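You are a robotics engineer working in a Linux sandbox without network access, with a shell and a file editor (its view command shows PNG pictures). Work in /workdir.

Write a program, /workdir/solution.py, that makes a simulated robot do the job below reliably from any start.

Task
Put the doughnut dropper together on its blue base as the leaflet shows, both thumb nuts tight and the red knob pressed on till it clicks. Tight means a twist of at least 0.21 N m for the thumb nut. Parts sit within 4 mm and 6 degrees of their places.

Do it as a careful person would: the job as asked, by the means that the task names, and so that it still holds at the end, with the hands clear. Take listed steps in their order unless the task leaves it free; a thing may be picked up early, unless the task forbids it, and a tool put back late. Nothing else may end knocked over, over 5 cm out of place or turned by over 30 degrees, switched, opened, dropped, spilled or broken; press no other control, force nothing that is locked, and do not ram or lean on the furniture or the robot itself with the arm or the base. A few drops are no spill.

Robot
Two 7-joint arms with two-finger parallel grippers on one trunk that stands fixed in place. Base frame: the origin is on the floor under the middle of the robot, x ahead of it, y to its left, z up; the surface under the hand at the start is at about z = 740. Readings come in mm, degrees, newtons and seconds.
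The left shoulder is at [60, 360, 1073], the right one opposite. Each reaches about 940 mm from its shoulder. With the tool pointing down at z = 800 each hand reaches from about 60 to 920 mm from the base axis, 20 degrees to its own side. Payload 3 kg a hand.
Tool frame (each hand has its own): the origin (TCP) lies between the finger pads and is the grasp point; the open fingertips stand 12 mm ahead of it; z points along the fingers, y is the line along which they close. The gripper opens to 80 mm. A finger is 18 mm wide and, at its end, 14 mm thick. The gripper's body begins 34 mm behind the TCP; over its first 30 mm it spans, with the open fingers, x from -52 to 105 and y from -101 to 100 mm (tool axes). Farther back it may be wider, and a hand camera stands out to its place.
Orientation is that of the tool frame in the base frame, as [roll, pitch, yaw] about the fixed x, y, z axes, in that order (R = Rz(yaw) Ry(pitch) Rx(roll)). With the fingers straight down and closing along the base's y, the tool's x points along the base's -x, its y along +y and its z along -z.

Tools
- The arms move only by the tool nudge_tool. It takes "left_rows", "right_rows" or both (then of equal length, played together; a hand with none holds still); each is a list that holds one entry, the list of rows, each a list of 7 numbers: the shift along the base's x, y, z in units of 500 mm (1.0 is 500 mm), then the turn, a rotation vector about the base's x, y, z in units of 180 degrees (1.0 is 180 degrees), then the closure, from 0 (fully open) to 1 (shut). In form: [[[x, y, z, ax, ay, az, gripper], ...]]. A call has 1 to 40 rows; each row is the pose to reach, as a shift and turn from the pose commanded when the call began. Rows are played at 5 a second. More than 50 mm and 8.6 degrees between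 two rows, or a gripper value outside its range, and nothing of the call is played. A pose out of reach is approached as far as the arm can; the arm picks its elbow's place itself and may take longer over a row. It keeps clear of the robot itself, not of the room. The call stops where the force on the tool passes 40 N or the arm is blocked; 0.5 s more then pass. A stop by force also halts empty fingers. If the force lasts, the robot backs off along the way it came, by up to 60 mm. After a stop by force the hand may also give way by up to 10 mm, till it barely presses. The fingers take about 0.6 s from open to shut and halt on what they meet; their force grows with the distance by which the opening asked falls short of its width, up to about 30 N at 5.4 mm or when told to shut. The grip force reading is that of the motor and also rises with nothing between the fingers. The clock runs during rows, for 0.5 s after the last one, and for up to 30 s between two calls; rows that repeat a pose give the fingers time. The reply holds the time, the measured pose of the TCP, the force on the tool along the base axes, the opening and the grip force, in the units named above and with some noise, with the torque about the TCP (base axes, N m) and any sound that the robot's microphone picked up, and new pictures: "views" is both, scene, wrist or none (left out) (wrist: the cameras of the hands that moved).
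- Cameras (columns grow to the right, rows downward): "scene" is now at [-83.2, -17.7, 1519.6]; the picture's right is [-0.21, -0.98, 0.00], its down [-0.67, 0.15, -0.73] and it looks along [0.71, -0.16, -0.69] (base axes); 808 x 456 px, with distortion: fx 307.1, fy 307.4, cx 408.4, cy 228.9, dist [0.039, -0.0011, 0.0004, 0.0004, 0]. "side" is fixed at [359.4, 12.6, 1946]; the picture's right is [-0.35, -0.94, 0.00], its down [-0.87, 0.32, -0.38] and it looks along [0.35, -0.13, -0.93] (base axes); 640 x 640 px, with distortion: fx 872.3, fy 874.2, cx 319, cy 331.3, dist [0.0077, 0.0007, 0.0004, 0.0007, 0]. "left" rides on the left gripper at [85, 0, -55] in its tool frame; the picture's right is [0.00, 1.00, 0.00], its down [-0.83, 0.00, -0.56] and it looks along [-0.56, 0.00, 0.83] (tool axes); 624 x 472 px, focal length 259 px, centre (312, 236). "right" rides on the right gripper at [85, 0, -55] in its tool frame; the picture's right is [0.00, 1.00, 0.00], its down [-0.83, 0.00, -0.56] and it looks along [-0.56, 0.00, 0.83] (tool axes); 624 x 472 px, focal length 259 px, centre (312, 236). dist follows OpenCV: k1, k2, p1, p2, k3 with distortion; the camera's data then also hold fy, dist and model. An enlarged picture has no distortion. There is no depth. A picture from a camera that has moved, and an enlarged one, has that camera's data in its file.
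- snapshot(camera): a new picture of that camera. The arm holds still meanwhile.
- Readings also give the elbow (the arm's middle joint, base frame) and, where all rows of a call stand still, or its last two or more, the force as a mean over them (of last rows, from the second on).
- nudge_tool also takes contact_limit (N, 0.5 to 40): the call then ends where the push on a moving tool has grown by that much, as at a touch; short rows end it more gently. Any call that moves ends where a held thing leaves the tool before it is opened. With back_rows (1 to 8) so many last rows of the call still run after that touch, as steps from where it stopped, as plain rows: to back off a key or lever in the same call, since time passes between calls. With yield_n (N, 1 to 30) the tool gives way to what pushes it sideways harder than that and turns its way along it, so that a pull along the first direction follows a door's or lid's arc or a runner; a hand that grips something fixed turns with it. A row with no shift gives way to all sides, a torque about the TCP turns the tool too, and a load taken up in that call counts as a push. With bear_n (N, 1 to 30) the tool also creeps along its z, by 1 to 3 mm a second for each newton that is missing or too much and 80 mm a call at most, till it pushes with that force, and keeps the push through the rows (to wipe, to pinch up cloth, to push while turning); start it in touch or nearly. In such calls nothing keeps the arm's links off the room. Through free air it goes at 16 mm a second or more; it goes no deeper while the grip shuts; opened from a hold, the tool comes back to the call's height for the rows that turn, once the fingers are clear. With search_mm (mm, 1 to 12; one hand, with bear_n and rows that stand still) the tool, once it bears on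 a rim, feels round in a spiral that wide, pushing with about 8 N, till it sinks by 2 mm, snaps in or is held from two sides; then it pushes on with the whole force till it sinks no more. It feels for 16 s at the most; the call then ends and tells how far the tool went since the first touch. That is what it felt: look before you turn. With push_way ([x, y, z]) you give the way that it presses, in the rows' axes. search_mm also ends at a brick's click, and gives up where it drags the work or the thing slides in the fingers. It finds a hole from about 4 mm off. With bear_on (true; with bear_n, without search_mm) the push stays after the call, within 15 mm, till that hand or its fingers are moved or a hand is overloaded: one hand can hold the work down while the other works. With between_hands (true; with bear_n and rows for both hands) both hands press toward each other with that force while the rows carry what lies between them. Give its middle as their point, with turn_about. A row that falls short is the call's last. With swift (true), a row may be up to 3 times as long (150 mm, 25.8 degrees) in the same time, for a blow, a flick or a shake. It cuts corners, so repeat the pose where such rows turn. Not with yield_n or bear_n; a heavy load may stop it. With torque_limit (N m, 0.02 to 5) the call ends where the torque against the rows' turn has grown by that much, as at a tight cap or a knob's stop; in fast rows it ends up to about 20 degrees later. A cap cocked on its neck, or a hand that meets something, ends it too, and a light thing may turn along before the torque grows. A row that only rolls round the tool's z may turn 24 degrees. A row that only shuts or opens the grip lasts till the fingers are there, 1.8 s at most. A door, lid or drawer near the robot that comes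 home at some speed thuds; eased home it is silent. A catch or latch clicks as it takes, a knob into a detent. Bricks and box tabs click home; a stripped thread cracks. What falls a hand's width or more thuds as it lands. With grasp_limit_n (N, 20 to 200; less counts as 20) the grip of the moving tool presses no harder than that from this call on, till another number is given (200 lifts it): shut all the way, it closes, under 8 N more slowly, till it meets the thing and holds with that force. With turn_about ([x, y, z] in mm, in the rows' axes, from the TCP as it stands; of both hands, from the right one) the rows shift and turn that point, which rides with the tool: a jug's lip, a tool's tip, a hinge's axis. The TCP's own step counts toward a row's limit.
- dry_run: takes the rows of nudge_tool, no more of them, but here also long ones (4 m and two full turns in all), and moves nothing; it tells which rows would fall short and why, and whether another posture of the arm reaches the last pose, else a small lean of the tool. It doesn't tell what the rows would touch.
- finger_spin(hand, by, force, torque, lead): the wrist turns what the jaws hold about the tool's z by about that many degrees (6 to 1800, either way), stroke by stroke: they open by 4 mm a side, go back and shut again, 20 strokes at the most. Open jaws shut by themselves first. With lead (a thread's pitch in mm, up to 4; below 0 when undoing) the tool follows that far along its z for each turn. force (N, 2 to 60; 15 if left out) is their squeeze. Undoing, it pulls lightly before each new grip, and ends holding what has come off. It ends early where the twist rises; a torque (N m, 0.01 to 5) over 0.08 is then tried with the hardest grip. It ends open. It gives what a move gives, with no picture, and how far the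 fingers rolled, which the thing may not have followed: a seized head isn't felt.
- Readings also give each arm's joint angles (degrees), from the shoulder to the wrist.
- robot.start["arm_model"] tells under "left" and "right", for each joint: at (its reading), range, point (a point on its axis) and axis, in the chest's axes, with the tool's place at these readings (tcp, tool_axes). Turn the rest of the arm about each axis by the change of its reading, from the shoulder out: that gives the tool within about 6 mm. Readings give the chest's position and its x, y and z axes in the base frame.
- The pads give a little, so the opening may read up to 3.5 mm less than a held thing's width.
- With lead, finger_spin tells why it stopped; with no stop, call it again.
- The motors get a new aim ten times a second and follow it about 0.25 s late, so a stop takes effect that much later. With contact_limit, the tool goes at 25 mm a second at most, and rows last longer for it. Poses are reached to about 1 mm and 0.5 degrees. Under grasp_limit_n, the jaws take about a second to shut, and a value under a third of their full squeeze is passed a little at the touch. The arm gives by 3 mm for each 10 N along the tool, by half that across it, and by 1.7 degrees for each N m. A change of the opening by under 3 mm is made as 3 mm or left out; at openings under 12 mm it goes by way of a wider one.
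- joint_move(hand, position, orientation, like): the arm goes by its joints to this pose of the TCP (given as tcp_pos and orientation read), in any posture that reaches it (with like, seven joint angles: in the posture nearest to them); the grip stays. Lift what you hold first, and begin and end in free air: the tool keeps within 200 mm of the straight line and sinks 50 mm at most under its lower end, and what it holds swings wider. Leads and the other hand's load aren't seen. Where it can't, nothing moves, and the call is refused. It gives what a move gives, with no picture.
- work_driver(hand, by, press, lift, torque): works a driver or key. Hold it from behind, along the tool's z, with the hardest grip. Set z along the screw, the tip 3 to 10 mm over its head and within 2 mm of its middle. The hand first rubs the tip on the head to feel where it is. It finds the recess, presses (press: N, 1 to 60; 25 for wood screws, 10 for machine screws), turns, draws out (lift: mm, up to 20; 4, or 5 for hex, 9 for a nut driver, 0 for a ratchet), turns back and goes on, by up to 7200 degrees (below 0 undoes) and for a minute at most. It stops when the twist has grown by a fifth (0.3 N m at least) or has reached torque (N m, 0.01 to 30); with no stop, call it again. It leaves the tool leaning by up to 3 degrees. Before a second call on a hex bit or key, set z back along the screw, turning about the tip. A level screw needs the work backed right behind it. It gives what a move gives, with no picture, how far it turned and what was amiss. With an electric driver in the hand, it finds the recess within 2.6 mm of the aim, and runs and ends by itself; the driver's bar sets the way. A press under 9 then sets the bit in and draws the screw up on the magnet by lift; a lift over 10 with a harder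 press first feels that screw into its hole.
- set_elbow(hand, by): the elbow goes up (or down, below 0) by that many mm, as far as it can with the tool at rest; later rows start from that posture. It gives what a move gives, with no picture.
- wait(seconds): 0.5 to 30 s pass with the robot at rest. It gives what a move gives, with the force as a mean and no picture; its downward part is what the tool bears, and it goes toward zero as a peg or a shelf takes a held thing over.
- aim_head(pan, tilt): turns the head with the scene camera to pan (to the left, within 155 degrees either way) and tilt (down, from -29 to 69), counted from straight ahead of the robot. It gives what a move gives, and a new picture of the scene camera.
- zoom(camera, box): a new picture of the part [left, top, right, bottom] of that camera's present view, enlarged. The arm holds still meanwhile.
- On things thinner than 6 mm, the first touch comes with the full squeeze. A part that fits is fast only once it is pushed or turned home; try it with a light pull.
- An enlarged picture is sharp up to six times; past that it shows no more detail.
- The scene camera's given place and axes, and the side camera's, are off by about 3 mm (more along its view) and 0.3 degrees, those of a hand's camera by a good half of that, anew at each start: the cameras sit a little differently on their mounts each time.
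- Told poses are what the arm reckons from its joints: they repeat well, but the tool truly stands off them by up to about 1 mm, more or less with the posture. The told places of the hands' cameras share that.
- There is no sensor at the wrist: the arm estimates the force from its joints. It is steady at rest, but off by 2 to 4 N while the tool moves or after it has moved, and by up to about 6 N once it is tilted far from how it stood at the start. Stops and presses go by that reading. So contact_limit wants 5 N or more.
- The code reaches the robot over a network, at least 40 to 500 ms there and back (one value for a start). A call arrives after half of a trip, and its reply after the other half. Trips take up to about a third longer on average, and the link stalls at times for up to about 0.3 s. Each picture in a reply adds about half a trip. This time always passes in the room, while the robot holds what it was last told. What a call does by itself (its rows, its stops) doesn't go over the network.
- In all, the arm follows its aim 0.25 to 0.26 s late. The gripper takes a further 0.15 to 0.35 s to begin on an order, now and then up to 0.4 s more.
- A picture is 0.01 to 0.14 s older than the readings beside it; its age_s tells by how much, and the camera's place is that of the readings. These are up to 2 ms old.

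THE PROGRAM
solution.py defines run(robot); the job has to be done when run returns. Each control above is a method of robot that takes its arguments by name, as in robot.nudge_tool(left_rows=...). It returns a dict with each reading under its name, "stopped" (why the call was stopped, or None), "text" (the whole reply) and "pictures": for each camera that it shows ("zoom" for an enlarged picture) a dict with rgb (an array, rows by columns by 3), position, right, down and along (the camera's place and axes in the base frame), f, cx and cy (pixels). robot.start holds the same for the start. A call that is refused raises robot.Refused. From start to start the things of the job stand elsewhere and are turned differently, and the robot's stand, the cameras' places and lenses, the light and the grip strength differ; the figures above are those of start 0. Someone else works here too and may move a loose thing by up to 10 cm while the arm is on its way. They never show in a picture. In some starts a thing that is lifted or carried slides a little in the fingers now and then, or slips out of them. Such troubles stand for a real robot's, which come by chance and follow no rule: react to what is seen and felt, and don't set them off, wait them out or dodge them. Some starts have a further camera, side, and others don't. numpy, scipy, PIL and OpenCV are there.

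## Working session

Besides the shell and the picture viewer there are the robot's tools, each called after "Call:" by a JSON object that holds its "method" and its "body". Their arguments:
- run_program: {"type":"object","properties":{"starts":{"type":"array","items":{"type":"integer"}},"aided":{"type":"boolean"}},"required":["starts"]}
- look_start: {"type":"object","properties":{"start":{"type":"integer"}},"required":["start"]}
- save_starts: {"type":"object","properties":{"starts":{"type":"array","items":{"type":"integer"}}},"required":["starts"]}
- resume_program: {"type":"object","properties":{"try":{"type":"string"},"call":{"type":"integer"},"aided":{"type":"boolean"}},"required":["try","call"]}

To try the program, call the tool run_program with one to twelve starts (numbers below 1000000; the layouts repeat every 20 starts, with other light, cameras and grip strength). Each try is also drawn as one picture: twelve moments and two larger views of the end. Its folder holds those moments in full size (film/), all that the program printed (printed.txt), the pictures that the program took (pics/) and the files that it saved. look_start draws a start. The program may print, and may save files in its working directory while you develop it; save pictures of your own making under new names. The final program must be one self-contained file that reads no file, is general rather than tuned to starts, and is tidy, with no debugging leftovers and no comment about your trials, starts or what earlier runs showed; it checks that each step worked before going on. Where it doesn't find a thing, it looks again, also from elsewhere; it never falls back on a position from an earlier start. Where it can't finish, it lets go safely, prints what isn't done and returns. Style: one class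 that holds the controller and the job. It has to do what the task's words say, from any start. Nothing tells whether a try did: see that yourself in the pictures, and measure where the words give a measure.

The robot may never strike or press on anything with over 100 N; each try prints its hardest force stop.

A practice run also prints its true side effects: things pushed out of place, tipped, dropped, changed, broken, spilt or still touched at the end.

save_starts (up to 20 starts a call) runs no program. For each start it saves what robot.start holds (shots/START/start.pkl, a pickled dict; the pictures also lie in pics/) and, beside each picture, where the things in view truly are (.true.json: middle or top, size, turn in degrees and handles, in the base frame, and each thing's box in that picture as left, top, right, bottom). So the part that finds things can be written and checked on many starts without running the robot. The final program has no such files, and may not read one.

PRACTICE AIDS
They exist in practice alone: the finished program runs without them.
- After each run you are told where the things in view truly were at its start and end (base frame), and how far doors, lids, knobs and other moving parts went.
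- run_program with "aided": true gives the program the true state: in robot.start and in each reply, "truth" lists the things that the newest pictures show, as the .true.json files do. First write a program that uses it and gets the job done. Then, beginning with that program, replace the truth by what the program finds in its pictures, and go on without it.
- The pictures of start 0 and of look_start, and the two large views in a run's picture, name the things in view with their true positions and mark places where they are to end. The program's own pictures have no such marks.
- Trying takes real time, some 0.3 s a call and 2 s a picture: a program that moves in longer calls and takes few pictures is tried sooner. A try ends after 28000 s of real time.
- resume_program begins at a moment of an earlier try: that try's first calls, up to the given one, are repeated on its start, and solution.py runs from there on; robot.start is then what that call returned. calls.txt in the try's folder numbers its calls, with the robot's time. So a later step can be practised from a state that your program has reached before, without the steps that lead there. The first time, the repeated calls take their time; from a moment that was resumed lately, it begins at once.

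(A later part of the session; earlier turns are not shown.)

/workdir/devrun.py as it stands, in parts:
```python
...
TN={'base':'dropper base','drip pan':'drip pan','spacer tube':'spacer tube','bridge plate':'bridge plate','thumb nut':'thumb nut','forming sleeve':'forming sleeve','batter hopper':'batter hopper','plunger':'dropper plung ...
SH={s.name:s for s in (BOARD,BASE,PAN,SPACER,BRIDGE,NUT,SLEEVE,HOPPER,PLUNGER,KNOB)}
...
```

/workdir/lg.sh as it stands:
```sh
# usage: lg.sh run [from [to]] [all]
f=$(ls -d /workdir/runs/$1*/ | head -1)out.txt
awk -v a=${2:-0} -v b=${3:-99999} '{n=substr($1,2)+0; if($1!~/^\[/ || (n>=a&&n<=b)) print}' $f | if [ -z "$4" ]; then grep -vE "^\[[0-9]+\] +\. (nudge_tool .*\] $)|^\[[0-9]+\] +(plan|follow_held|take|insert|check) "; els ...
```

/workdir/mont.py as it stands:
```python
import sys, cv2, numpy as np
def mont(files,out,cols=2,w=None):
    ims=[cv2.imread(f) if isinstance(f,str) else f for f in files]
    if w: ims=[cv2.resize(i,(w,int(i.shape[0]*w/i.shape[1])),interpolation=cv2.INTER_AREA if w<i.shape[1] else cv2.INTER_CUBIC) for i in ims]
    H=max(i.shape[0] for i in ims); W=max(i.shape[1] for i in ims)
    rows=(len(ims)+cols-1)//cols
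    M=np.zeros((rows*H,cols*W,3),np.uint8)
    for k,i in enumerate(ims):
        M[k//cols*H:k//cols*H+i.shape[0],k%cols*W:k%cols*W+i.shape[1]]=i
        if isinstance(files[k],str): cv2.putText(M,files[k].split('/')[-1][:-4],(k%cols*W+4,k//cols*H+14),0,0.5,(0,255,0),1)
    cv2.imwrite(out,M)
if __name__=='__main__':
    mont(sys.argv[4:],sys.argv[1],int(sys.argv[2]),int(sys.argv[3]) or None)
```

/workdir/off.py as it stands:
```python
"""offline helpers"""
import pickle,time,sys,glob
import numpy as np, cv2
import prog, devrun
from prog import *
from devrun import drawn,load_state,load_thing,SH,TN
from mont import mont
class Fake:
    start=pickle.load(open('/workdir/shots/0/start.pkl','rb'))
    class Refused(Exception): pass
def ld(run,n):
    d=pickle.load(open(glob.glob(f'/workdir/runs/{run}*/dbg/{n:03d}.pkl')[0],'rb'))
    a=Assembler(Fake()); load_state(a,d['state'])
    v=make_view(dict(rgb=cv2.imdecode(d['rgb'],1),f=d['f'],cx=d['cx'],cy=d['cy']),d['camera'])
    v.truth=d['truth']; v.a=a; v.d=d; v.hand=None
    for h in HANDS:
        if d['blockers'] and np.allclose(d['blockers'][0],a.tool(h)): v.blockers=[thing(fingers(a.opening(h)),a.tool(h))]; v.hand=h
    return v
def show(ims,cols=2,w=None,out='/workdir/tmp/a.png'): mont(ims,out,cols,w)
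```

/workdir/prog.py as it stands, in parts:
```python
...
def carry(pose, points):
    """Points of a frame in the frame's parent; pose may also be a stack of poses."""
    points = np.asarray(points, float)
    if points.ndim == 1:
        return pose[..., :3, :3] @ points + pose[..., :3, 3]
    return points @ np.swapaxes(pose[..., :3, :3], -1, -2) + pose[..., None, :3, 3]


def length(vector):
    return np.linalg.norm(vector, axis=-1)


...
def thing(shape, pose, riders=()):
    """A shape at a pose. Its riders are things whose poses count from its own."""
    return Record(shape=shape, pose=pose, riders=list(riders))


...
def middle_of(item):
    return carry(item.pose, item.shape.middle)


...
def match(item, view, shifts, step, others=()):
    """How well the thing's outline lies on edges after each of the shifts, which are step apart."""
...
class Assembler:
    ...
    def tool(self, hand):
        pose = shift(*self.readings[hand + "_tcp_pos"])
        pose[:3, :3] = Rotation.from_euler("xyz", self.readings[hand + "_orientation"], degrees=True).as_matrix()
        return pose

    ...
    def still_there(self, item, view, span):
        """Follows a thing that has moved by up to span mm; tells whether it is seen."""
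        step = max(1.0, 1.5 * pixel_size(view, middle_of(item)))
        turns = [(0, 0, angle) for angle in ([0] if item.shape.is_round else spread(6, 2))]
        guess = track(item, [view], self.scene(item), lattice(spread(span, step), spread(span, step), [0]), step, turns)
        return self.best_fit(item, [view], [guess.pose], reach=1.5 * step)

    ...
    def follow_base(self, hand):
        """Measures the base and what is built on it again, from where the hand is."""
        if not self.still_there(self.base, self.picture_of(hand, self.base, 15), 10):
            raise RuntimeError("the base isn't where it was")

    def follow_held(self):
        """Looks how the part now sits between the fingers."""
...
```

```bash
cd /workdir && for s in 0 2 4 6 7 8; do echo == $s; grep -A9 -E "^\[[0-9]+\] +press" runs/018_start$s/out.txt | sed -E 's/ elb \[[^]]*\]//; s/ q \[[^]]*\]//; s/ +/ /g' | cut -c1-200; done
```

```text
== 0
[219] press right (real 524s)
[220] . nudge_tool r 8 {'contact_limit': 14} t 385.6 [ 749.3 -130.2 999.2] o 30.6 F [-1.4, -1.0, 3.1] stops so far: 2 | stopped in row 7 (right hand): TOUCH
[221] . nudge_tool r 8 {'contact_limit': 10} t 387.4 [ 749.1 -130.2 999.3] o 30.6 F [-1.6, -1.7, 0.3] stops so far: 2 | stopped in row 6 (right hand): TOUCH
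[222] . nudge_tool r 8 {'contact_limit': 8} t 388.9 [ 749.3 -130.1 999.3] o 30.6 F [-1.0, -2.5, 0.7] stops so far: 2 | stopped in row 5 (right hand): TOUCH
[223] . nudge_tool r 2 t 390.2 [ 749.2 -130.1 999.3] o 44.5 F [-0.9, -2.2, -0.8] stops so far: 2
[224] . nudge_tool r 3 t 391.4 [ 749. -129.9 1024.2] o 44.5 F [-1.0, -2.0, -1.6] stops so far: 2
[224] check right knob (real 538s)
[225] . nudge_tool r 5 t 393.2 [ 749.9 -129.9 1068.8] o 79.6 F [-1.0, -1.8, -0.4] stops so far: 2
[226] fit knob [226] sup 0.71 [ 748.4 -130.1 989.5] tilt 0.6 d [-0.3 -0. 0.2] err [ 0.4 -0.1 -0.5] ttilt 0
[227] . nudge_tool r 18 t 397.8 [ 440.1 -359.8 1140.5] o 79.6 F [-1.2, -0.9, 0.2] stops so far: 2
== 2
[201] press right (real 542s)
[202] . nudge_tool r 8 {'contact_limit': 14} t 398.6 [ 747.2 -222.8 995.6] o 30.8 F [2.0, 0.0, 2.1] stopped in row 7 (right hand): TOUCH
[203] . nudge_tool r 8 {'contact_limit': 10} t 400.6 [ 748. -223. 995.3] o 30.8 F [1.8, 0.2, 1.5] stopped in row 6 (right hand): TOUCH
[204] . nudge_tool r 8 {'contact_limit': 8} t 402.2 [ 747.2 -222.8 995.4] o 30.8 F [2.2, 0.9, 1.4] stopped in row 5 (right hand): TOUCH
[205] . nudge_tool r 2 t 403.8 [ 747.2 -222.8 995.4] o 44.9 F [2.3, 1.0, 0.3] 
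[206] . nudge_tool r 3 t 405.2 [ 746.7 -223.1 1019.8] o 44.9 F [1.7, 0.6, -0.3] 
[206] check right knob (real 556s)
[207] . nudge_tool r 5 t 407.2 [ 746.8 -222.6 1064.5] o 79.9 F [1.7, 0.8, 0.3] 
[208] fit knob [208] sup 0.69 [ 746.8 -222.6 989.9] tilt 0.4 d [-0.7 -0.3 1. ] err [-0.2 0.4 -0.1] ttilt 0
[209] . nudge_tool r 16 t 411.8 [ 440.8 -359.4 1141. ] o 79.9 F [0.6, 1.1, 1.6] 
== 4
[226] press right (real 549s)
[227] . nudge_tool r 8 {'contact_limit': 14} t 417.4 [ 763.4 -125.2 995.5] o 30.7 F [0.7, -0.5, 2.5] stopped in row 7 (right hand): TOUCH
[228] . nudge_tool r 8 {'contact_limit': 10} t 419.1 [ 763.6 -125.1 995.5] o 30.7 F [0.3, -0.2, 3.7] stopped in row 5 (right hand): TOUCH
[229] . nudge_tool r 8 {'contact_limit': 8} t 420.8 [ 763.7 -125.1 995.5] o 30.7 F [-0.1, -0.1, 2.1] stopped in row 5 (right hand): TOUCH
[230] . nudge_tool r 2 t 422.3 [ 762.5 -124.9 995.3] o 44.6 F [0.2, 0.1, 0.9] 
[231] . nudge_tool r 3 t 423.6 [ 762.4 -124.9 1020.3] o 44.6 F [-0.1, 0.3, 0.3] 
[231] check right knob (real 565s)
[232] . nudge_tool r 5 t 425.4 [ 762.3 -124.7 1065.2] o 79.9 F [1.6, -0.7, 1.9] 
[233] fit knob [233] sup 0.67 [ 762.7 -124.9 990.3] tilt 0.6 d [ 0.1 -0.3 0.3] err [0.7 0.1 0.3] ttilt 0
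[234] . nudge_tool r 18 t 430.2 [ 440. -360.2 1140. ] o 79.9 F [1.1, 0.1, 1.9] 
== 6
[212] press right (real 517s)
[213] . nudge_tool r 8 {'contact_limit': 14} t 399.9 [ 759.2 -120.3 994.3] o 30.6 F [-0.7, -0.5, -0.6] heard: snap | stopped in row 7 (right hand): TOUCH
[214] . nudge_tool r 2 t 401.3 [ 758.4 -120.1 994.2] o 44.5 F [-0.9, -0.6, 0.5] 
[215] . nudge_tool r 3 t 402.5 [ 758.2 -120.3 1019.6] o 44.5 F [-0.7, -0.1, -0.1] 
[215] check right knob (real 524s)
[216] . nudge_tool r 5 t 404.3 [ 758.2 -121.2 1064.1] o 79.6 F [-0.9, 0.2, -0.8] 
[217] fit knob [217] sup 0.68 [ 757.4 -120.8 988.6] tilt 0.5 d [ 0.1 0.3 -0.1] err [-0.6 0.2 -0.4] ttilt 0
[218] . nudge_tool r 18 t 409.0 [ 440.8 -359.9 1140.2] o 79.6 F [-1.4, -0.3, -1.3] 
[218] END real 528
== 7
[219] press right (real 533s)
[220] . nudge_tool r 8 {'contact_limit': 14} t 402.7 [ 775.7 -130. 993.3] o 30.6 F [1.3, 1.3, -1.1] heard: snap | stopped in row 8 (right hand): TOUCH
[221] . nudge_tool r 2 t 404.2 [ 775.8 -130.2 993.7] o 44.6 F [-1.2, 0.3, 0.2] 
[222] . nudge_tool r 3 t 405.4 [ 775.8 -130.2 1018.3] o 44.6 F [-0.4, 1.0, -1.2] 
[222] check right knob (real 542s)
[223] . nudge_tool r 5 t 407.1 [ 775.3 -130.6 1063.5] o 79.6 F [0.0, 1.3, 0.0] 
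[224] fit knob [224] sup 0.7 [ 775.3 -130.2 989.4] tilt 0.4 d [ 0.3 0.3 -0.5] err [ 0.3 -0.2 0.4] ttilt 0
[225] . nudge_tool r 18 t 411.6 [ 440.7 -359.4 1140.6] o 79.6 F [0.5, 1.7, 0.7] 
[225] END real 547
== 8
[224] press right (real 631s)
[225] . nudge_tool r 8 {'contact_limit': 14} t 517.1 [ 748.6 -123.3 996. ] o 31.0 F [-0.2, -0.1, 0.8] stopped in row 7 (right hand): TOUCH
[226] . nudge_tool r 8 {'contact_limit': 10} t 519.2 [ 748.6 -123.2 996. ] o 31.0 F [-0.4, -0.9, 0.2] stopped in row 5 (right hand): TOUCH
[227] . nudge_tool r 8 {'contact_limit': 8} t 521.1 [ 748.7 -123.2 996. ] o 31.0 F [-0.1, 0.3, 0.3] stopped in row 5 (right hand): TOUCH
[228] . nudge_tool r 2 t 522.9 [ 748.7 -123.2 996. ] o 45.0 F [0.2, 0.5, -0.5] 
[229] . nudge_tool r 3 t 524.6 [ 747.4 -123.5 1021. ] o 45.0 F [-0.6, 0.7, -0.8] 
[229] check right knob (real 648s)
[230] . nudge_tool r 5 t 526.8 [ 748.1 -123.9 1065.9] o 80.0 F [-0.5, -1.4, -1.3] 
[231] fit knob [231] sup 0.67 [ 747.6 -123.9 992.4] tilt 0.1 d [ 0.4 0.2 -1. ] err [0.6 0.1 2.4] ttilt 0
[232] . nudge_tool r 18 t 532.5 [ 440. -359.6 1141.7] o 80.0 F [-1.3, 0.9, 0.3] 
```

```bash
cd /workdir && bash lg.sh 018_start8 128 235; python mont.py tmp/a.png 2 600 runs/018_start8/dbg/148.jpg runs/018_start8/dbg/179.jpg
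```

```text
[128] fit thumb nut [128] sup 0.79 [743. -205. 862.5] tilt 0.4 d [-0.2 0.1 -0.2] err [1. 0. 2.5] ttilt 0
[128] tighten thumb nut (real 390s)
[128] mount forming sleeve (real 390s)
[128] -> right final cost 0.11 yaw/lean (90, 0) (43, 0) [778.8 -296.3 799.2] [746.5 -124.8 859.8]
[130] fit forming sleeve [130] sup 0.9 [774.9 -296. 775.4] tilt 0.0 d [0.1 0.3 0. ] err [0.9 0. 1.4] ttilt 0
[130] -> right final cost 0.11 yaw/lean (90, 0) (43, 0) [774.9 -296. 799.3] [746.5 -124.8 859.8]
[136] fit forming sleeve [136] sup 0.9 [774.6 -295.8 820.5] tilt 0.7 d [0. 0.3 0. ] err [0.6 0.2 1.5] ttilt 0
[136] -> held change [-0.6 -0.1 -0. ] [0.2 -0.7 0. ]
[136] -> right final cost 0.0 yaw/lean (90, 1) (43, 1) [774.6 -296.2 844.3] [746.4 -124.8 859.7]
[138] fit forming sleeve [138] sup 0.86 [746.2 -124.8 903.5] tilt 0.0 d [0.1 -0. -0. ] err [1.2 0.2 1.5] ttilt 1
[138] -> held change [-0. -0.1 0. ] [0.1 -0. 0. ]
[139] fit base [139] sup 0.77 [746.1 -125. 810.6] tilt 0.0 d [-0.1 0.2 -0. ] err [1.1 0. 3.6] ttilt 0
[141] . nudge_tool r 8 {'contact_limit': 7} t 315.7 [746.7 -124.8 859.3] o 58.0 F [-1.6, -0.4, -0.6] q [19 46 0 82 0 53 -24] stopped in row 8 (right hand): TOUCH
[145] fit forming sleeve [145] sup 0.87 [746.9 -124.6 835.8] tilt 0.3 d [-0.4 -0.1 1. ] err [0.9 0.4 1.8] ttilt 0
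[145] mount batter hopper (real 433s)
[145] -> left final cost 0.63 yaw/lean (-45, 10) (-92, 10) [794.7 90.4 834.7] [693.9 -121.8 926.3]
[148] fit batter hopper [148] sup 0.47 [829.7 127.1 796.4] tilt 0.0 d [1. -0.3 -0.8] err [-0.3 0.1 1.4] ttilt 0
[148] TROUBLE it isn't where it was
[148] recover (real 444s)
[148] survey (real 444s)
[150] fit base [150] sup 0.91 [749.7 -124.8 810.6] tilt 0.0 d [1.9 0.1 -0. ] err [4.7 0.2 3.6] ttilt 0
[150] fit plunger [150] sup 0.89 [799. -452.4 841. ] tilt 0.0 d [-0.3 0.1 -0. ] err [6. -0.4 2. ] ttilt 0
[150] fit knob [150] sup 0.74 [775.1 -376.5 767.7] tilt 0.0 d [0. -0. -0.] err [4.1 -0.5 1.7] ttilt 0
[150] fit batter hopper [150] sup 0.89 [832.7 127.5 797.3] tilt 0.0 d [0.4 1.4 -0. ] err [2.7 0.5 2.3] ttilt 0
[150] mount batter hopper (real 450s)
[150] -> left final cost 0.7 yaw/lean (-45, 10) (-92, 10) [794.7 90.5 834.8] [697.4 -122. 926.3]
[152] fit batter hopper [152] sup 0.55 [830.1 127.1 796.4] tilt 0.0 d [0.4 -0.4 -0.9] err [0.1 0.1 1.4] ttilt 0
[152] -> left final cost 0.7 yaw/lean (-45, 10) (-92, 10) [792.2 90.1 833.9] [697.4 -122. 926.3]
[158] fit batter hopper [158] sup 0.85 [829.3 126.6 840.3] tilt 0.0 d [-0.3 -0.2 0.3] err [0.3 0.6 0.3] ttilt 0
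[158] -> held change [0. -0.3 0.7] [-0.1 0. 0. ]
[158] -> left final cost 0.43 yaw/lean (-45, 10) (-92, 10) [791.6 90.3 880. ] [697.7 -121.9 927.7]
[160] fit batter hopper [160] sup 0.86 [750.4 -124.7 936.1] tilt 0.1 d [-0.1 0.1 -0.1] err [0.4 0.3 0.1] ttilt 0
[160] -> held change [0.1 -0.2 0. ] [0.1 0.1 -0. ]
[161] fit base [161] sup 0.7 [745. -124.8 810.6] tilt 0.0 d [0.3 0. -0.1] err [0. 0.2 3.6] ttilt 0
[169] fit batter hopper [169] sup 0.81 [745.1 -124.7 887. ] tilt 0.2 d [0.4 -0.2 0.2] err [0.1 0.3 -0. ] ttilt 0
[169] mount plunger (real 492s)
[169] -> right final cost 0.29 yaw/lean (-92, 0) (-2, 0) [799. -452.4 915. ] [745.1 -124.8 974.2]
[173] fit plunger [173] sup 0.78 [793.7 -452.6 841. ] tilt 0.0 d [-0.3 -0.2 -0.1] err [0.7 -0.6 2. ] ttilt 0
[173] -> right final cost 0.29 yaw/lean (-92, 0) (-2, 0) [793.7 -452.6 915. ] [745.1 -124.8 974.2]
[179] fit plunger [179] sup 0.35 [793.7 -451.3 888.6] tilt 1.7 d [0.9 -0.2 -0.2] err [-0.3 0.7 3.6] ttilt 0
[179] TROUBLE it doesn't sit in the fingers as it was taken
[179] recover (real 515s)
[180] -> right STAGE cost 2.01 yaw/lean (-93, 1) (60, 1) [793.8 -453.1 959.6] [549.4 -28. 902. ]
[180] set_down (real 525s)
[183] fit plunger [183] sup 0.63 [548.4 -29.5 856.1] tilt 1.0 d [-0.6 1.7 -1.6] err [0.4 -0.5 3.1] ttilt 1
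[183] -> held change [2.4 2.4 -1.4] [-0.7 0.4 -0.5]
[185] . nudge_tool r 6 {'contact_limit': 6} t 429.0 [550.5 -27.1 901.6] o 17.9 F [-0.2, -0.4, 0.6] q [17 21 18 118 -11 42 -17] stopped in row 5 (right hand): TOUCH
[187] survey (real 549s)
[189] fit base [189] sup 0.88 [750.2 -124.8 810.6] tilt 0.0 d [0.1 -0. 0. ] err [5.2 0.2 3.6] ttilt 0
[189] fit plunger [189] sup 0.81 [554.1 -28.6 829.1] tilt 0.0 d [-0.3 0.4 -0. ] err [5.1 0.4 2.1] ttilt 0
[189] fit knob [189] sup 0.76 [775.1 -376.6 767.7] tilt 0.0 d [-0. -0.1 -0. ] err [4.1 -0.6 1.7] ttilt 0
[189] mount plunger (real 553s)
[189] -> right final cost 0.08 yaw/lean (90, 0) (28, 0) [554.1 -28.6 903.1] [750.3 -124.8 974.2]
[191] fit plunger [191] sup 0.71 [549.9 -28.2 829.1] tilt 0.0 d [-0.2 0.4 -0. ] err [0.9 0.8 2.1] ttilt 0
[191] -> right final cost 0.08 yaw/lean (90, 0) (28, 0) [549.9 -28.2 903.1] [750.3 -124.8 974.2]
[197] fit plunger [197] sup 0.72 [549.1 -28.6 873.9] tilt 0.5 d [-0.1 -0. 0.2] err [1.1 0.4 0.9] ttilt 0
[197] -> held change [-0.7 -0.1 -0.2] [0.1 -0.5 -0.1]
[197] -> right final cost 0.02 yaw/lean (90, 0) (28, 0) [549.3 -27.9 947.1] [751. -124.5 973.6]
[199] fit plunger [199] sup 0.72 [750.3 -124.5 986.2] tilt 0.3 d [-0.2 -0. 0.1] err [0.3 0.5 2.2] ttilt 1
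[199] -> held change [0.2 0. -0.1] [0. 0. -0.3]
[200] fit base [200] sup 0.68 [746.3 -124.7 810.7] tilt 0.0 d [0.1 0.2 0.1] err [1.3 0.3 3.7] ttilt 0
[208] fit plunger [208] sup 0.76 [747.7 -123.9 900.1] tilt 0.3 d [0.3 -0.2 -0.1] err [0.7 0.1 2.1] ttilt 0
[208] mount knob (real 594s)
[208] -> right final cost 0.04 yaw/lean (45, 0) (43, 0) [775.1 -376.6 772.7] [747.2 -124. 995.3]
[210] fit knob [210] sup 0.73 [771.7 -376.2 767.7] tilt 0.0 d [-0.4 -0.6 -0.1] err [0.7 -0.2 1.7] ttilt 0
[210] -> right final cost 0.04 yaw/lean (45, 0) (43, 0) [771.7 -376.2 772.7] [747.2 -124. 995.3]
[216] fit knob [216] sup 0.75 [770.4 -376.4 812.9] tilt 0.7 d [-0.4 -0.4 0.4] err [-0.6 -0.4 1.9] ttilt 0
[216] -> held change [0.4 0.1 -0.4] [-0.2 -0.8 -0. ]
[216] -> right final cost 0.0 yaw/lean (45, 1) (43, 1) [771.7 -375.2 816.3] [748. -123.2 994.2]
[218] fit knob [218] sup 0.75 [747.9 -124.8 1037. ] tilt 0.3 d [0.1 0.1 -0.1] err [-0.1 -0.8 2. ] ttilt 0
[218] -> held change [0. -0.1 0.1] [0.2 0.3 0. ]
[219] fit base [219] sup 0.61 [746.1 -124.7 810.8] tilt 0.0 d [-0.2 -0. 0.1] err [1.1 0.3 3.8] ttilt 0
[220] fit base [220] sup 0.8 [746.3 -124.8 810.8] tilt 0.0 d [0.2 -0.1 0.1] err [1.3 0.2 3.8] ttilt 0
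[224] . nudge_tool r 4 {'contact_limit': 7} t 514.6 [748.5 -123.3 996. ] o 31.0 F [-1.2, -0.3, 0.4] q [14 37 8 76 -5 68 -21] stopped in row 4 (right hand): TOUCH
[224] press right (real 631s)
[225] . nudge_tool r 8 {'contact_limit': 14} t 517.1 [748.6 -123.3 996. ] o 31.0 F [-0.2, -0.1, 0.8] q [14 37 8 76 -5 68 -21] stopped in row 7 (right hand): TOUCH
[226] . nudge_tool r 8 {'contact_limit': 10} t 519.2 [748.6 -123.2 996. ] o 31.0 F [-0.4, -0.9, 0.2] q [13 37 8 76 -5 68 -21] stopped in row 5 (right hand): TOUCH
[227] . nudge_tool r 8 {'contact_limit': 8} t 521.1 [748.7 -123.2 996. ] o 31.0 F [-0.1, 0.3, 0.3] q [13 37 8 76 -5 68 -21] stopped in row 5 (right hand): TOUCH
[231] fit knob [231] sup 0.67 [747.6 -123.9 992.4] tilt 0.1 d [0.4 0.2 -1. ] err [0.6 0.1 2.4] ttilt 0
[232] END real 654
```

View /workdir/tmp/a.png

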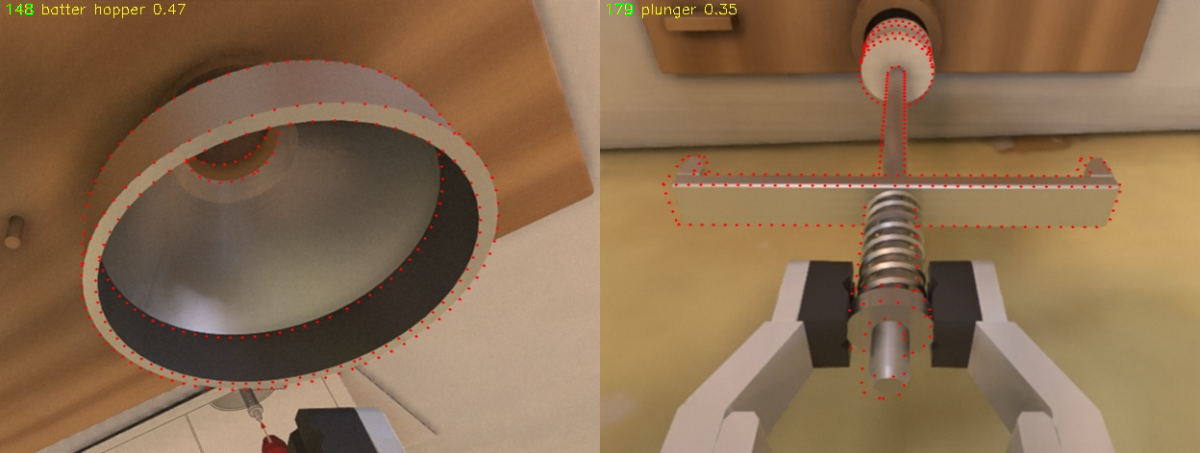

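```bash
cd /workdir && for s in 0 2 3 4 5 6 7 8; do echo == $s; grep -E "fit pads|-> \[|fit base" runs/018_start$s/out.txt | head -12 | grep -vE "sup 0\.[0-4]" | sed -E 's/ +/ /g' | cut -c1-150 | grep -vE "fit pads" | sed -n '1,2p;4,8p'; done
```

```text
== 0
[3] -> [0.22, 0.93, 1.38]
[6] -> [-1.03, -0.87, 0.0]
[10] fit base [10] sup 0.84 [ 737.7 -131. 806. ] tilt 0.0 d [-2.3 -1. -0. ] err [-8.3 -1. -1. ] ttilt 0
[10] fit base [10] sup 0.84 [ 736.4 -131. 806. ] tilt 0.0 d [ 1.4 -1. -0. ] err [-9.6 -1. -1. ] ttilt 0
[10] fit base [10] sup 0.76 [ 735.6 -130.9 806. ] tilt 0.0 d [ 0.6 -0.9 -0. ] err [-10.4 -0.9 -1. ] ttilt 0
[11] fit base [11] sup 0.85 [ 739.4 -131.3 805.9] tilt 0.0 d [ 1.7 -0.3 -0.1] err [-6.6 -1.3 -1.1] ttilt 0
[13] fit base [13] sup 0.87 [ 746.2 -129.6 809.1] tilt 0.0 d [-0.2 -0.4 0.2] err [0.2 0.4 2.1] ttilt 0
== 2
[3] -> [-0.14, 0.69, 0.55]
[6] -> [4.14, 1.41, -3.8]
[9] fit base [9] sup 0.87 [ 741.1 -225. 806. ] tilt 0.0 d [1.1 0. 0. ] err [-3.9 -3. -1. ] ttilt 0
[9] fit base [9] sup 0.84 [ 741.8 -225. 806. ] tilt 0.0 d [-3.2 0. -0. ] err [-3.2 -3. -1. ] ttilt 0
[9] fit base [9] sup 0.82 [ 741.9 -225.2 806. ] tilt 0.0 d [-3.1 -0.2 -0. ] err [-3.1 -3.2 -1. ] ttilt 0
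[10] fit base [10] sup 0.8 [ 743. -225.3 806. ] tilt 0.0 d [ 1.9 -0.2 -0. ] err [-2. -3.3 -1. ] ttilt 0
[12] fit base [12] sup 0.86 [ 745.5 -221.8 809.4] tilt 0.0 d [0.4 0.5 0.4] err [0.5 0.2 2.4] ttilt 0
== 3
[3] -> [-2.67, 0.03, 1.37]
[6] -> [2.41, -0.73, -4.2]
[9] fit base [9] sup 0.87 [ 775.6 -126. 806. ] tilt 0.0 d [ 0.6 -1. 0. ] err [ 3.6 7. -1. ] ttilt 0
[9] fit base [9] sup 0.86 [ 775.4 -125.9 806. ] tilt 0.0 d [ 0.4 -0.9 -0. ] err [ 3.4 7.1 -1. ] ttilt 0
[9] fit base [9] sup 0.89 [ 775.1 -125.8 806. ] tilt 0.0 d [ 0.1 -0.8 -0. ] err [ 3.1 7.2 -1. ] ttilt 0
[10] fit base [10] sup 0.87 [ 777.6 -125.8 806. ] tilt 0.0 d [ 2.5 -0. -0. ] err [ 5.6 7.2 -1. ] ttilt 0
[12] fit base [12] sup 0.9 [ 772.7 -132.8 809.6] tilt 0.0 d [ 0.1 0. -0.4] err [0.7 0.2 2.6] ttilt 0
== 4
[3] -> [-0.17, -0.38, 0.21]
[6] -> [-3.15, 0.83, 0.61]
[9] fit base [9] sup 0.81 [ 765.8 -128.5 806. ] tilt 0.0 d [0.8 1.5 0. ] err [ 3.8 -2.5 -1. ] ttilt 0
[9] fit base [9] sup 0.78 [ 765.4 -129. 806. ] tilt 0.0 d [0.4 1. 0. ] err [ 3.4 -3. -1. ] ttilt 0
[9] fit base [9] sup 0.79 [ 766.3 -128.3 806. ] tilt 0.0 d [-3.7 1.7 -0. ] err [ 4.3 -2.3 -1. ] ttilt 0
[10] fit base [10] sup 0.75 [ 767.2 -128.2 806.1] tilt 0.0 d [1.4 0.2 0.1] err [ 5.2 -2.2 -0.9] ttilt 0
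[12] fit base [12] sup 0.84 [ 762.1 -126.5 809.1] tilt 0.0 d [-0.1 -0.3 1. ] err [ 0.1 -0.5 2.1] ttilt 0
== 5
[3] -> [0.91, 1.17, -0.67]
[6] -> [-0.82, 0.73, 1.37]
[9] fit base [9] sup 0.83 [ 776.2 -118.5 806. ] tilt 0.0 d [1.2 1.5 0. ] err [ 0.2 1.5 -1. ] ttilt 0
[9] fit base [9] sup 0.81 [ 776.3 -118.2 806. ] tilt 0.0 d [1.3 1.8 0. ] err [ 0.3 1.8 -1. ] ttilt 0
[9] fit base [9] sup 0.78 [ 774.2 -118.7 806. ] tilt 0.0 d [-0.8 1.3 0. ] err [-1.8 1.3 -1. ] ttilt 0
[10] fit base [10] sup 0.84 [ 777.5 -118.3 806.1] tilt 0.0 d [ 1.1 -0.1 0.1] err [ 1.5 1.7 -0.9] ttilt 0
[12] fit base [12] sup 0.87 [ 776.8 -120.1 810.2] tilt 0.0 d [0.3 0.3 0.1] err [ 0.8 -0.1 3.2] ttilt 0
== 6
[3] -> [-1.8, -0.65, 0.48]
[6] -> [-2.12, 1.52, 2.96]
[9] fit base [9] sup 0.83 [ 768.3 -124.9 806. ] tilt 0.0 d [-1.7 0.1 0. ] err [11.3 -3.9 -1. ] ttilt 0
[9] fit base [9] sup 0.8 [ 768.2 -124.7 806. ] tilt 0.0 d [-1.8 0.3 0. ] err [11.2 -3.7 -1. ] ttilt 0
[9] fit base [9] sup 0.77 [ 768.2 -124.5 806. ] tilt 0.0 d [-1.8 0.5 0. ] err [11.2 -3.5 -1. ] ttilt 0
[10] fit base [10] sup 0.68 [ 769.7 -124.5 806.1] tilt 0.0 d [1.4 0.4 0.1] err [12.7 -3.5 -0.9] ttilt 0
[12] fit base [12] sup 0.91 [ 756.5 -120.6 809.2] tilt 0.0 d [-0.1 -0.1 0.1] err [-0.5 0.4 2.2] ttilt 0
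== 7
[3] -> [0.02, 0.06, 0.18]
[6] -> [0.96, 0.95, -2.36]
[9] fit base [9] sup 0.83 [ 779.9 -133.9 806. ] tilt 0.0 d [-0.1 1.1 0. ] err [ 4.9 -4.9 -1. ] ttilt 0
[9] fit base [9] sup 0.81 [ 781.4 -133.9 806. ] tilt 0.0 d [-3.6 1.1 -0. ] err [ 6.4 -4.9 -1. ] ttilt 0
[9] fit base [9] sup 0.83 [ 779.9 -134.1 806. ] tilt 0.0 d [-0.1 0.9 0. ] err [ 4.9 -5.1 -1. ] ttilt 0
[10] fit base [10] sup 0.8 [ 782.4 -134. 806.1] tilt 0.0 d [2.2 0.1 0.1] err [ 7.4 -5. -0.9] ttilt 0
[12] fit base [12] sup 0.85 [ 774.9 -129.1 809.3] tilt 0.0 d [ 0.5 -0.2 -0.8] err [-0.1 -0.1 2.3] ttilt 0
== 8
[3] -> [-0.52, 1.37, -0.23]
[6] -> [1.56, 2.06, -0.14]
[9] fit base [9] sup 0.82 [ 740.3 -125.5 806. ] tilt 0.0 d [ 0.3 -0.5 -0. ] err [-4.7 -0.5 -1. ] ttilt 0
[9] fit base [9] sup 0.82 [ 740. -125.4 806. ] tilt 0.0 d [ 0. -0.4 -0. ] err [-5. -0.4 -1. ] ttilt 0
[9] fit base [9] sup 0.85 [ 740.4 -125.6 806. ] tilt 0.0 d [ 0.4 -0.6 -0. ] err [-4.6 -0.6 -1. ] ttilt 0
[10] fit base [10] sup 0.68 [ 738.8 -125.5 806. ] tilt 0.0 d [ 0. 0. -0.] err [-6.2 -0.5 -1. ] ttilt 0
[12] fit base [12] sup 0.86 [ 746.8 -124.7 810.9] tilt 0.0 d [ 0.1 -0.2 0.9] err [1.8 0.3 3.9] ttilt 0
```

```bash
cd /workdir && cat > bench.py <<'E'
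"""replays saved close views: held / take / base / check"""
import re,sys,glob
from off import *
from multiprocessing import Pool
def cases(pat):
    for d in sorted(glob.glob(f'runs/{pat}*')):
        last=None; seen=set()
        for l in open(d+'/out.txt'):
            m=re.match(r'\[(\d+)\] *(take|follow_held|insert|check|survey|measure_base|tighten|calibrate|mount|locate|inspect)\b',l)
            if m: last=m[2]; n0=int(m[1])
            m=re.match(r'\[(\d+)\] +fit ([a-z ]+) \[(\d+)\] sup (\S+) \[([^\]]*)\]',l)
            if m and m[3] not in seen:
                seen.add(m[3])
                k={'take':'take','follow_held':'held','check':'check'}.get(last)
                if m[2]=='base': k='base' if last=='follow_held' and int(m[3])==n0+2 else None
                if k: yield d[5:],int(m[3]),k,m[2],np.array(m[5].split(),float)
def one(c):
    run,n,k,name,pos=c; v=ld(run,n); a=v.a; a.picture_of=lambda *x:v; out=[]
    of=prog.fit
    def lf(*x,**kw):
        r=of(*x,**kw); out.append(r); return r
    prog.fit=lf
    part=min([p for p in a.loose if p.shape.name==name and p.pose is not None],key=lambda p:length(middle_of(p)-pos),default=None)
    if v.d['held']:
        h,nm,pose=v.d['held']; hp=min([p for p in a.loose if p.shape.name==nm and p.pose is not None],key=lambda p:length(middle_of(p)-a.tool(h)[:3,3]))
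        a.held=Record(hand=h,part=hp,pose=pose,opening=40); v.blockers.append(thing(hp.shape,a.tool(h)@pose))
    try:
        if k=='held': a.follow_held(); it=thing(hp.shape,a.tool(h)@a.held.pose)
        elif k=='take': a.still_there(part,v,16); it=part
        elif k=='base': a.follow_base(v.hand); it=a.base
        else: return None
    except RuntimeError: it=None
    finally: prog.fit=of
    pose,sup=max(out,key=lambda r:r[1] or 0); sh=SH[name]; m=carry(pose,sh.middle)
    ts=v.truth.get(TN[name],[]); e=min([m-t['centre'] for t in ts],key=length) if ts else np.zeros(3)
    return run,n,k,name,sup or 0,e
def bench(*pats):
    C=[c for p in pats for c in cases(p)]
    with Pool(8) as P: R=[r for r in P.map(one,C) if r]
    for k in('take','held','base'):
        for name in SH:
            r=[x for x in R if x[2]==k and x[3]==name]
            if r:
                s=np.array([x[4] for x in r]); e=np.array([x[5] for x in r]); w=r[s.argmin()]
                print(f'{k:5}{name:15} n{len(r):3} sup min {s.min():.2f} med {np.median(s):.2f} err mean',e.mean(0),'sd',e.std(0).round(2).tolist(),'max',abs(e-e.mean(0)).max(0),w[0],w[1])
if __name__=='__main__': bench(*sys.argv[1:])
E
nproc; export OMP_NUM_THREADS=1; time python bench.py 018 017
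```

```text
2
take drip pan        n  9 sup min 0.91 med 0.95 err mean [0.4 0.  0.4] sd [0.51, 0.42, 0.57] max [1.  0.6 1.2] 018_start4 16
take spacer tube     n 18 sup min 0.81 med 0.91 err mean [0.4 0.1 0.4] sd [0.81, 0.63, 0.44] max [2.  1.5 1.2] 018_start3 35
take bridge plate    n 10 sup min 0.75 med 0.83 err mean [ 0.1 -0.4  0.5] sd [0.41, 0.31, 0.46] max [0.7 0.5 1.1] 018_start2 75
take thumb nut       n 18 sup min 0.79 med 0.84 err mean [ 0.3 -0.1  0.5] sd [0.64, 0.4, 0.49] max [1.6 0.8 1.2] 018_start4 105
take forming sleeve  n  9 sup min 0.81 med 0.86 err mean [0.4 0.1 0.4] sd [0.46, 0.26, 0.45] max [0.7 0.5 1. ] 017_start1 154
take batter hopper   n 10 sup min 0.47 med 0.80 err mean [0.  0.  0.8] sd [0.28, 0.4, 0.36] max [0.5 0.7 0.7] 018_start8 148
take plunger         n  9 sup min 0.71 med 0.77 err mean [ 0.2 -0.8  1. ] sd [0.47, 1.03, 0.63] max [0.7 2.4 1.2] 018_start8 191
take knob            n  9 sup min 0.69 med 0.70 err mean [ 0.4 -0.1  0.6] sd [0.51, 0.34, 0.49] max [0.8 0.9 1.1] 018_start4 212
held drip pan        n 18 sup min 0.86 med 0.94 err mean [0.7 0.1 0.3] sd [0.43, 0.49, 0.71] max [1.2 1.1 1.8] 018_start4 24
held spacer tube     n 36 sup min 0.82 med 0.90 err mean [ 0.3 -0.1  0.3] sd [0.65, 0.76, 0.63] max [1.8 2.1 1.3] 018_start0 66
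held bridge plate    n 22 sup min 0.71 med 0.76 err mean [ 0.2 -0.2  0.5] sd [0.39, 0.47, 0.58] max [0.9 0.9 1.5] 018_start2 83
held thumb nut       n 38 sup min 0.69 med 0.75 err mean [ 0.8 -0.1  0.1] sd [0.73, 0.68, 0.66] max [1.6 2.1 1.8] 018_start4 111
held forming sleeve  n 18 sup min 0.77 med 0.83 err mean [0.4 0.1 0.7] sd [0.58, 0.48, 0.53] max [1.  1.2 1.1] 017_start1 160
held batter hopper   n 16 sup min 0.72 med 0.82 err mean [-0.1  0.1 -0.2] sd [0.53, 0.51, 0.49] max [1.2 1.2 1.2] 018_start0 167
held plunger         n 18 sup min 0.35 med 0.76 err mean [ 0.3 -0.4  1.1] sd [0.6, 0.75, 0.98] max [1.6 1.9 2.5] 018_start8 179
held knob            n 24 sup min 0.70 med 0.73 err mean [-0.1 -0.8  1.3] sd [0.65, 0.68, 0.7] max [1.1 1.7 1.3] 018_start2 194
base base            n 98 sup min 0.53 med 0.75 err mean [0.2 0.2 2.6] sd [0.61, 0.85, 0.47] max [2.  6.  1.3] 018_start5 150
real	0m43.359s
user	1m20.325s
sys	0m2.758s
```

```bash
cd /workdir && bash lg.sh 018_start5 138 160 | cut -c1-170; python mont.py tmp/a.png 2 600 runs/018_start5/dbg/150.jpg runs/018_start5/dbg/149.jpg
```

```text
[139] fit thumb nut [139] sup 0.75 [703.6 80.4 804.5] tilt 0.9 d [1.2 1. -0.7] err [1.6 0.4 -0.5] ttilt 0
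[139] -> held change [-1.6 -0.2 0.9] [0.5 -0.8 -0.1]
[139] -> right final cost 0.09 yaw/lean (45, 9) (45, 9) [701.1 78.3 812.2] [775.4 -40.9 867.8]
[141] fit thumb nut [141] sup 0.79 [777.3 -39.5 907.6] tilt 0.3 d [0.3 0.2 -0.2] err [1.3 0.5 -0.4] ttilt 1
[141] -> held change [-0.3 -0. 0.2] [0. 0. 0.]
[142] fit base [142] sup 0.54 [776.4 -118.5 809.7] tilt 0.0 d [-0.1 0.4 -0.1] err [0.4 1.5 2.7] ttilt 0
[143] fit base [143] sup 0.66 [776. -118.7 809.6] tilt 0.0 d [-0.4 -0.3 -0.1] err [-0. 1.3 2.6] ttilt 0
[146] . nudge_tool r 4 {'contact_limit': 7} t 260.6 [774.9 -39.5 878.2] o 26.9 F [1.6, 0.2, 1.7] q [30 52 -9 71 14 50 -28] stopped in row 4 (right hand): TOUCH
[147] . nudge_tool r 3 {'contact_limit': 7} t 261.7 [774.7 -40.2 878.2] o 26.9 F [1.6, 0.7, -0.3] q [30 52 -9 71 14 50 -28] stopped in row 3 (right hand): TOUCH
[149] fit thumb nut [149] sup 0.79 [776. -38.6 906.3] tilt 0.2 d [0.2 0.1 -0. ] err [2. 1.4 -0.7] ttilt 1
[149] -> held change [-0.2 -0. 0.1] [0. -0.1 0. ]
[150] fit base [150] sup 0.53 [776.6 -118.4 809.5] tilt 0.0 d [-0.4 0.4 -0.1] err [0.6 1.6 2.5] ttilt 0
[151] fit base [151] sup 0.66 [776.3 -118.4 809.4] tilt 0.0 d [-0.3 -0. -0. ] err [0.3 1.6 2.4] ttilt 0
[157] fit thumb nut [157] sup 0.77 [776.2 -40.2 861.4] tilt 0.0 d [-0.3 0.2 -0.1] err [0.2 -0.2 1.4] ttilt 0
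[157] tighten thumb nut (real 396s)
[157] mount forming sleeve (real 396s)
[157] -> right final cost 0.11 yaw/lean (-270, 0) (45, 0) [812.6 -291.9 798.3] [776.5 -119.3 858.5]
[159] fit forming sleeve [159] sup 0.92 [810.8 -289.5 774.7] tilt 0.0 d [0.2 -0.6 0.2] err [0.8 0.5 0.7] ttilt 0
[159] -> right final cost 0.11 yaw/lean (-270, 0) (45, 0) [810.8 -289.5 798.6] [776.5 -119.3 858.5]
```

View /workdir/tmp/a.png

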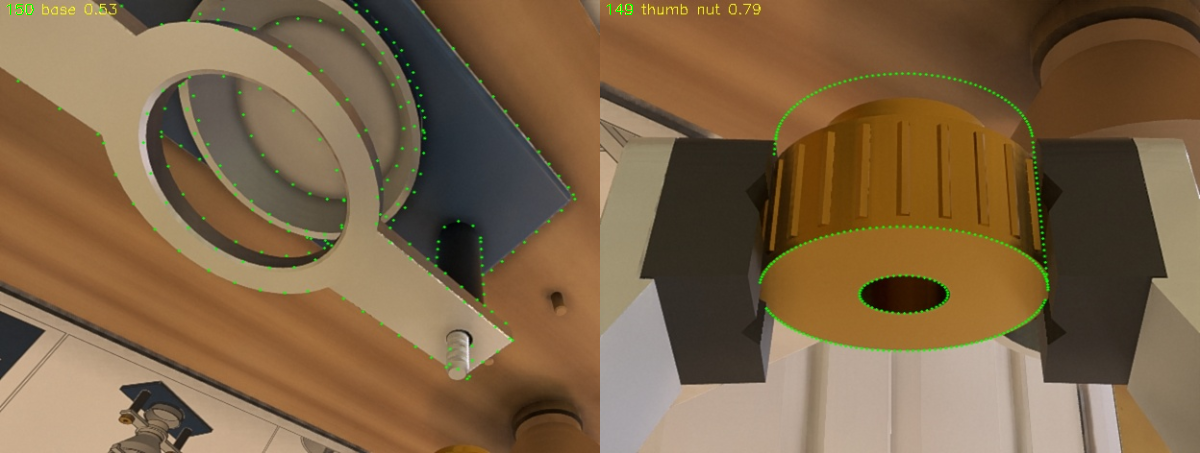

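```bash
cd /workdir && cat dims2.py; python - <<'E'
from bench import *
C=[c for c in cases('018')]
ims=[]
for name,k in (('thumb nut','take'),('thumb nut','held'),('knob','take'),('knob','held'),('spacer tube','held'),('forming sleeve','held'),('plunger','take'),('plunger','held'),('bridge plate','held')):
    c=[c for c in C if c[3]==name and c[2]==k][3]
    ims.append(cv2.imread(f'runs/{c[0]}/dbg/{c[1]:03d}.jpg'))
show(ims,3,520)
E
```

```text
from off import *
from scipy.spatial import cKDTree
np.set_printoptions(precision=2)
def gn(make,q0,sq,groups,reaches=(2,1.5,1,.7),sg=(3,3,.3,.1,.1,2),sv=(.6,.6,.5,.15,.15,.15)):
    """groups: list of (pose, [views]); returns q, poses"""
    q=np.array(q0,float); nq=len(q); G=len(groups); VV=[(g,v) for g,(p,vs) in enumerate(groups) for v in vs]
    x=np.r_[q,np.zeros(6*G+6*len(VV))]; x0=x.copy(); sig=np.r_[sq,list(sg)*G,list(sv)*len(VV)]
    def pose(x,i):
        g,v=VV[i]; a=x[nq+6*g:][:6]; b=x[nq+6*G+6*i:][:6]; p=groups[g][0]
        p=shift(*a[:3])@turned(p,a[3:],p[:3,3]); return shift(*b[:3])@turned(p,b[3:],v.camera[:3,3])
    for reach in reaches:
        shapes=[make(x[:nq])]+[make(x[:nq]+.2*e) for e in np.eye(nq)]
        H=np.diag(1/sig**2); b=-H@(x-x0); res=[]
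        for i,(g,v) in enumerate(VV):
            P,T=outline(thing(shapes[0],pose(x,i)),v,v.blockers+getattr(v,'others',[]),700)
            if len(P)<10: res.append(np.nan); continue
            u=project(v,P); n=image_normals(v,P,T); px=pixel_size(v,P.mean(0)); o,c=edge_offsets(v,u,n,max(2,reach/px))
            J=np.zeros((len(P),len(x)))
            for k in range(nq):
                P2,T2=outline(thing(shapes[k+1],pose(x,i)),v,[],5000); d,j=cKDTree(np.c_[P2,3*abs(T2)]).query(np.c_[P,3*abs(T)])
                D=P2[j]-P; D-=T*(D*T).sum(1)[:,None]
                J[:,k]=((project(v,P+D)-u)*n).sum(1)/.2*(length(D)<.45)
            own=carry(np.linalg.inv(pose(x,i)),P)
            for k in list(range(nq+6*g,nq+6*g+6))+list(range(nq+6*G+6*i,nq+6*G+6*i+6)):
                y=x.copy(); y[k]+=.01; J[:,k]=((project(v,carry(pose(y,i),own))-u)*n).sum(1)/.01
            w=c/((max(2,reach/px)/3)**2+o**2)/3; H+=J.T@(J*w[:,None]); b+=J.T@(w*o); res.append(np.mean(c*(abs(o)*px<.3)))
        x=x+np.linalg.solve(H,b); print(x[:nq],np.array(res))
    print('sd',np.sqrt(np.diag(np.linalg.inv(H)))[:nq]); print('groups',x[nq:nq+6*G].reshape(-1,6)); print('views',x[nq+6*G:].reshape(-1,6).T)
    return x[:nq],[drawn(v,[thing(make(x[:nq]),pose(x,i))],getattr(v,'others',[])) for i,(g,v) in enumerate(VV)]
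if __name__=='__main__':
    def base(q):
        hx,hy,z0,z1,ro,ri,zr,zt,rt,zc,half=q
        return model(block((-hx,hx),(-hy,hy),(z0,z1),True),tube(ro,ri,15,zr),*[lathe([(0,15),(4,15),(4,zt-zc),(rt,zt),(0,zt)],y) for y in(-half,half)],gap=5)
    G=[];GP=[]
    for r in('016_start1','016_start3'):
        ns=sorted(int(f[-7:-4]) for f in glob.glob(f'runs/{r}/dbg/*.pkl'))[5:]; V=[ld(r,n) for n in ns]
        a=V[0].a; p=fit(a.base,V[:1],[],[5,5,.1,0,0,3],3)[0]; G.append((p,V[:12])); p=fit(a.loose[0],V[12:13],[],[5,5,.1,0,0,0],3)[0]; GP.append((p,V[12:15]))
    q,ims=gn(base,[54.7,104.8,4,12.8,42,38.9,19.4,110.7,3,2,80],[1]*11,G)
    def pan(q):
        rb,ro,h,ri,rf,zf=q
        return model(lathe([(0,0),(rb,0),(ro,h),(ri,h),(rf,zf),(0,zf)]),gap=5)
    q,ims2=gn(pan,[37,43,24,40,33.5,3],[1]*6,GP,sg=(3,3,.3,.1,.1,.01))
    show([ims[k] for k in(0,1,3,4)]+ims2[:2],3)
```

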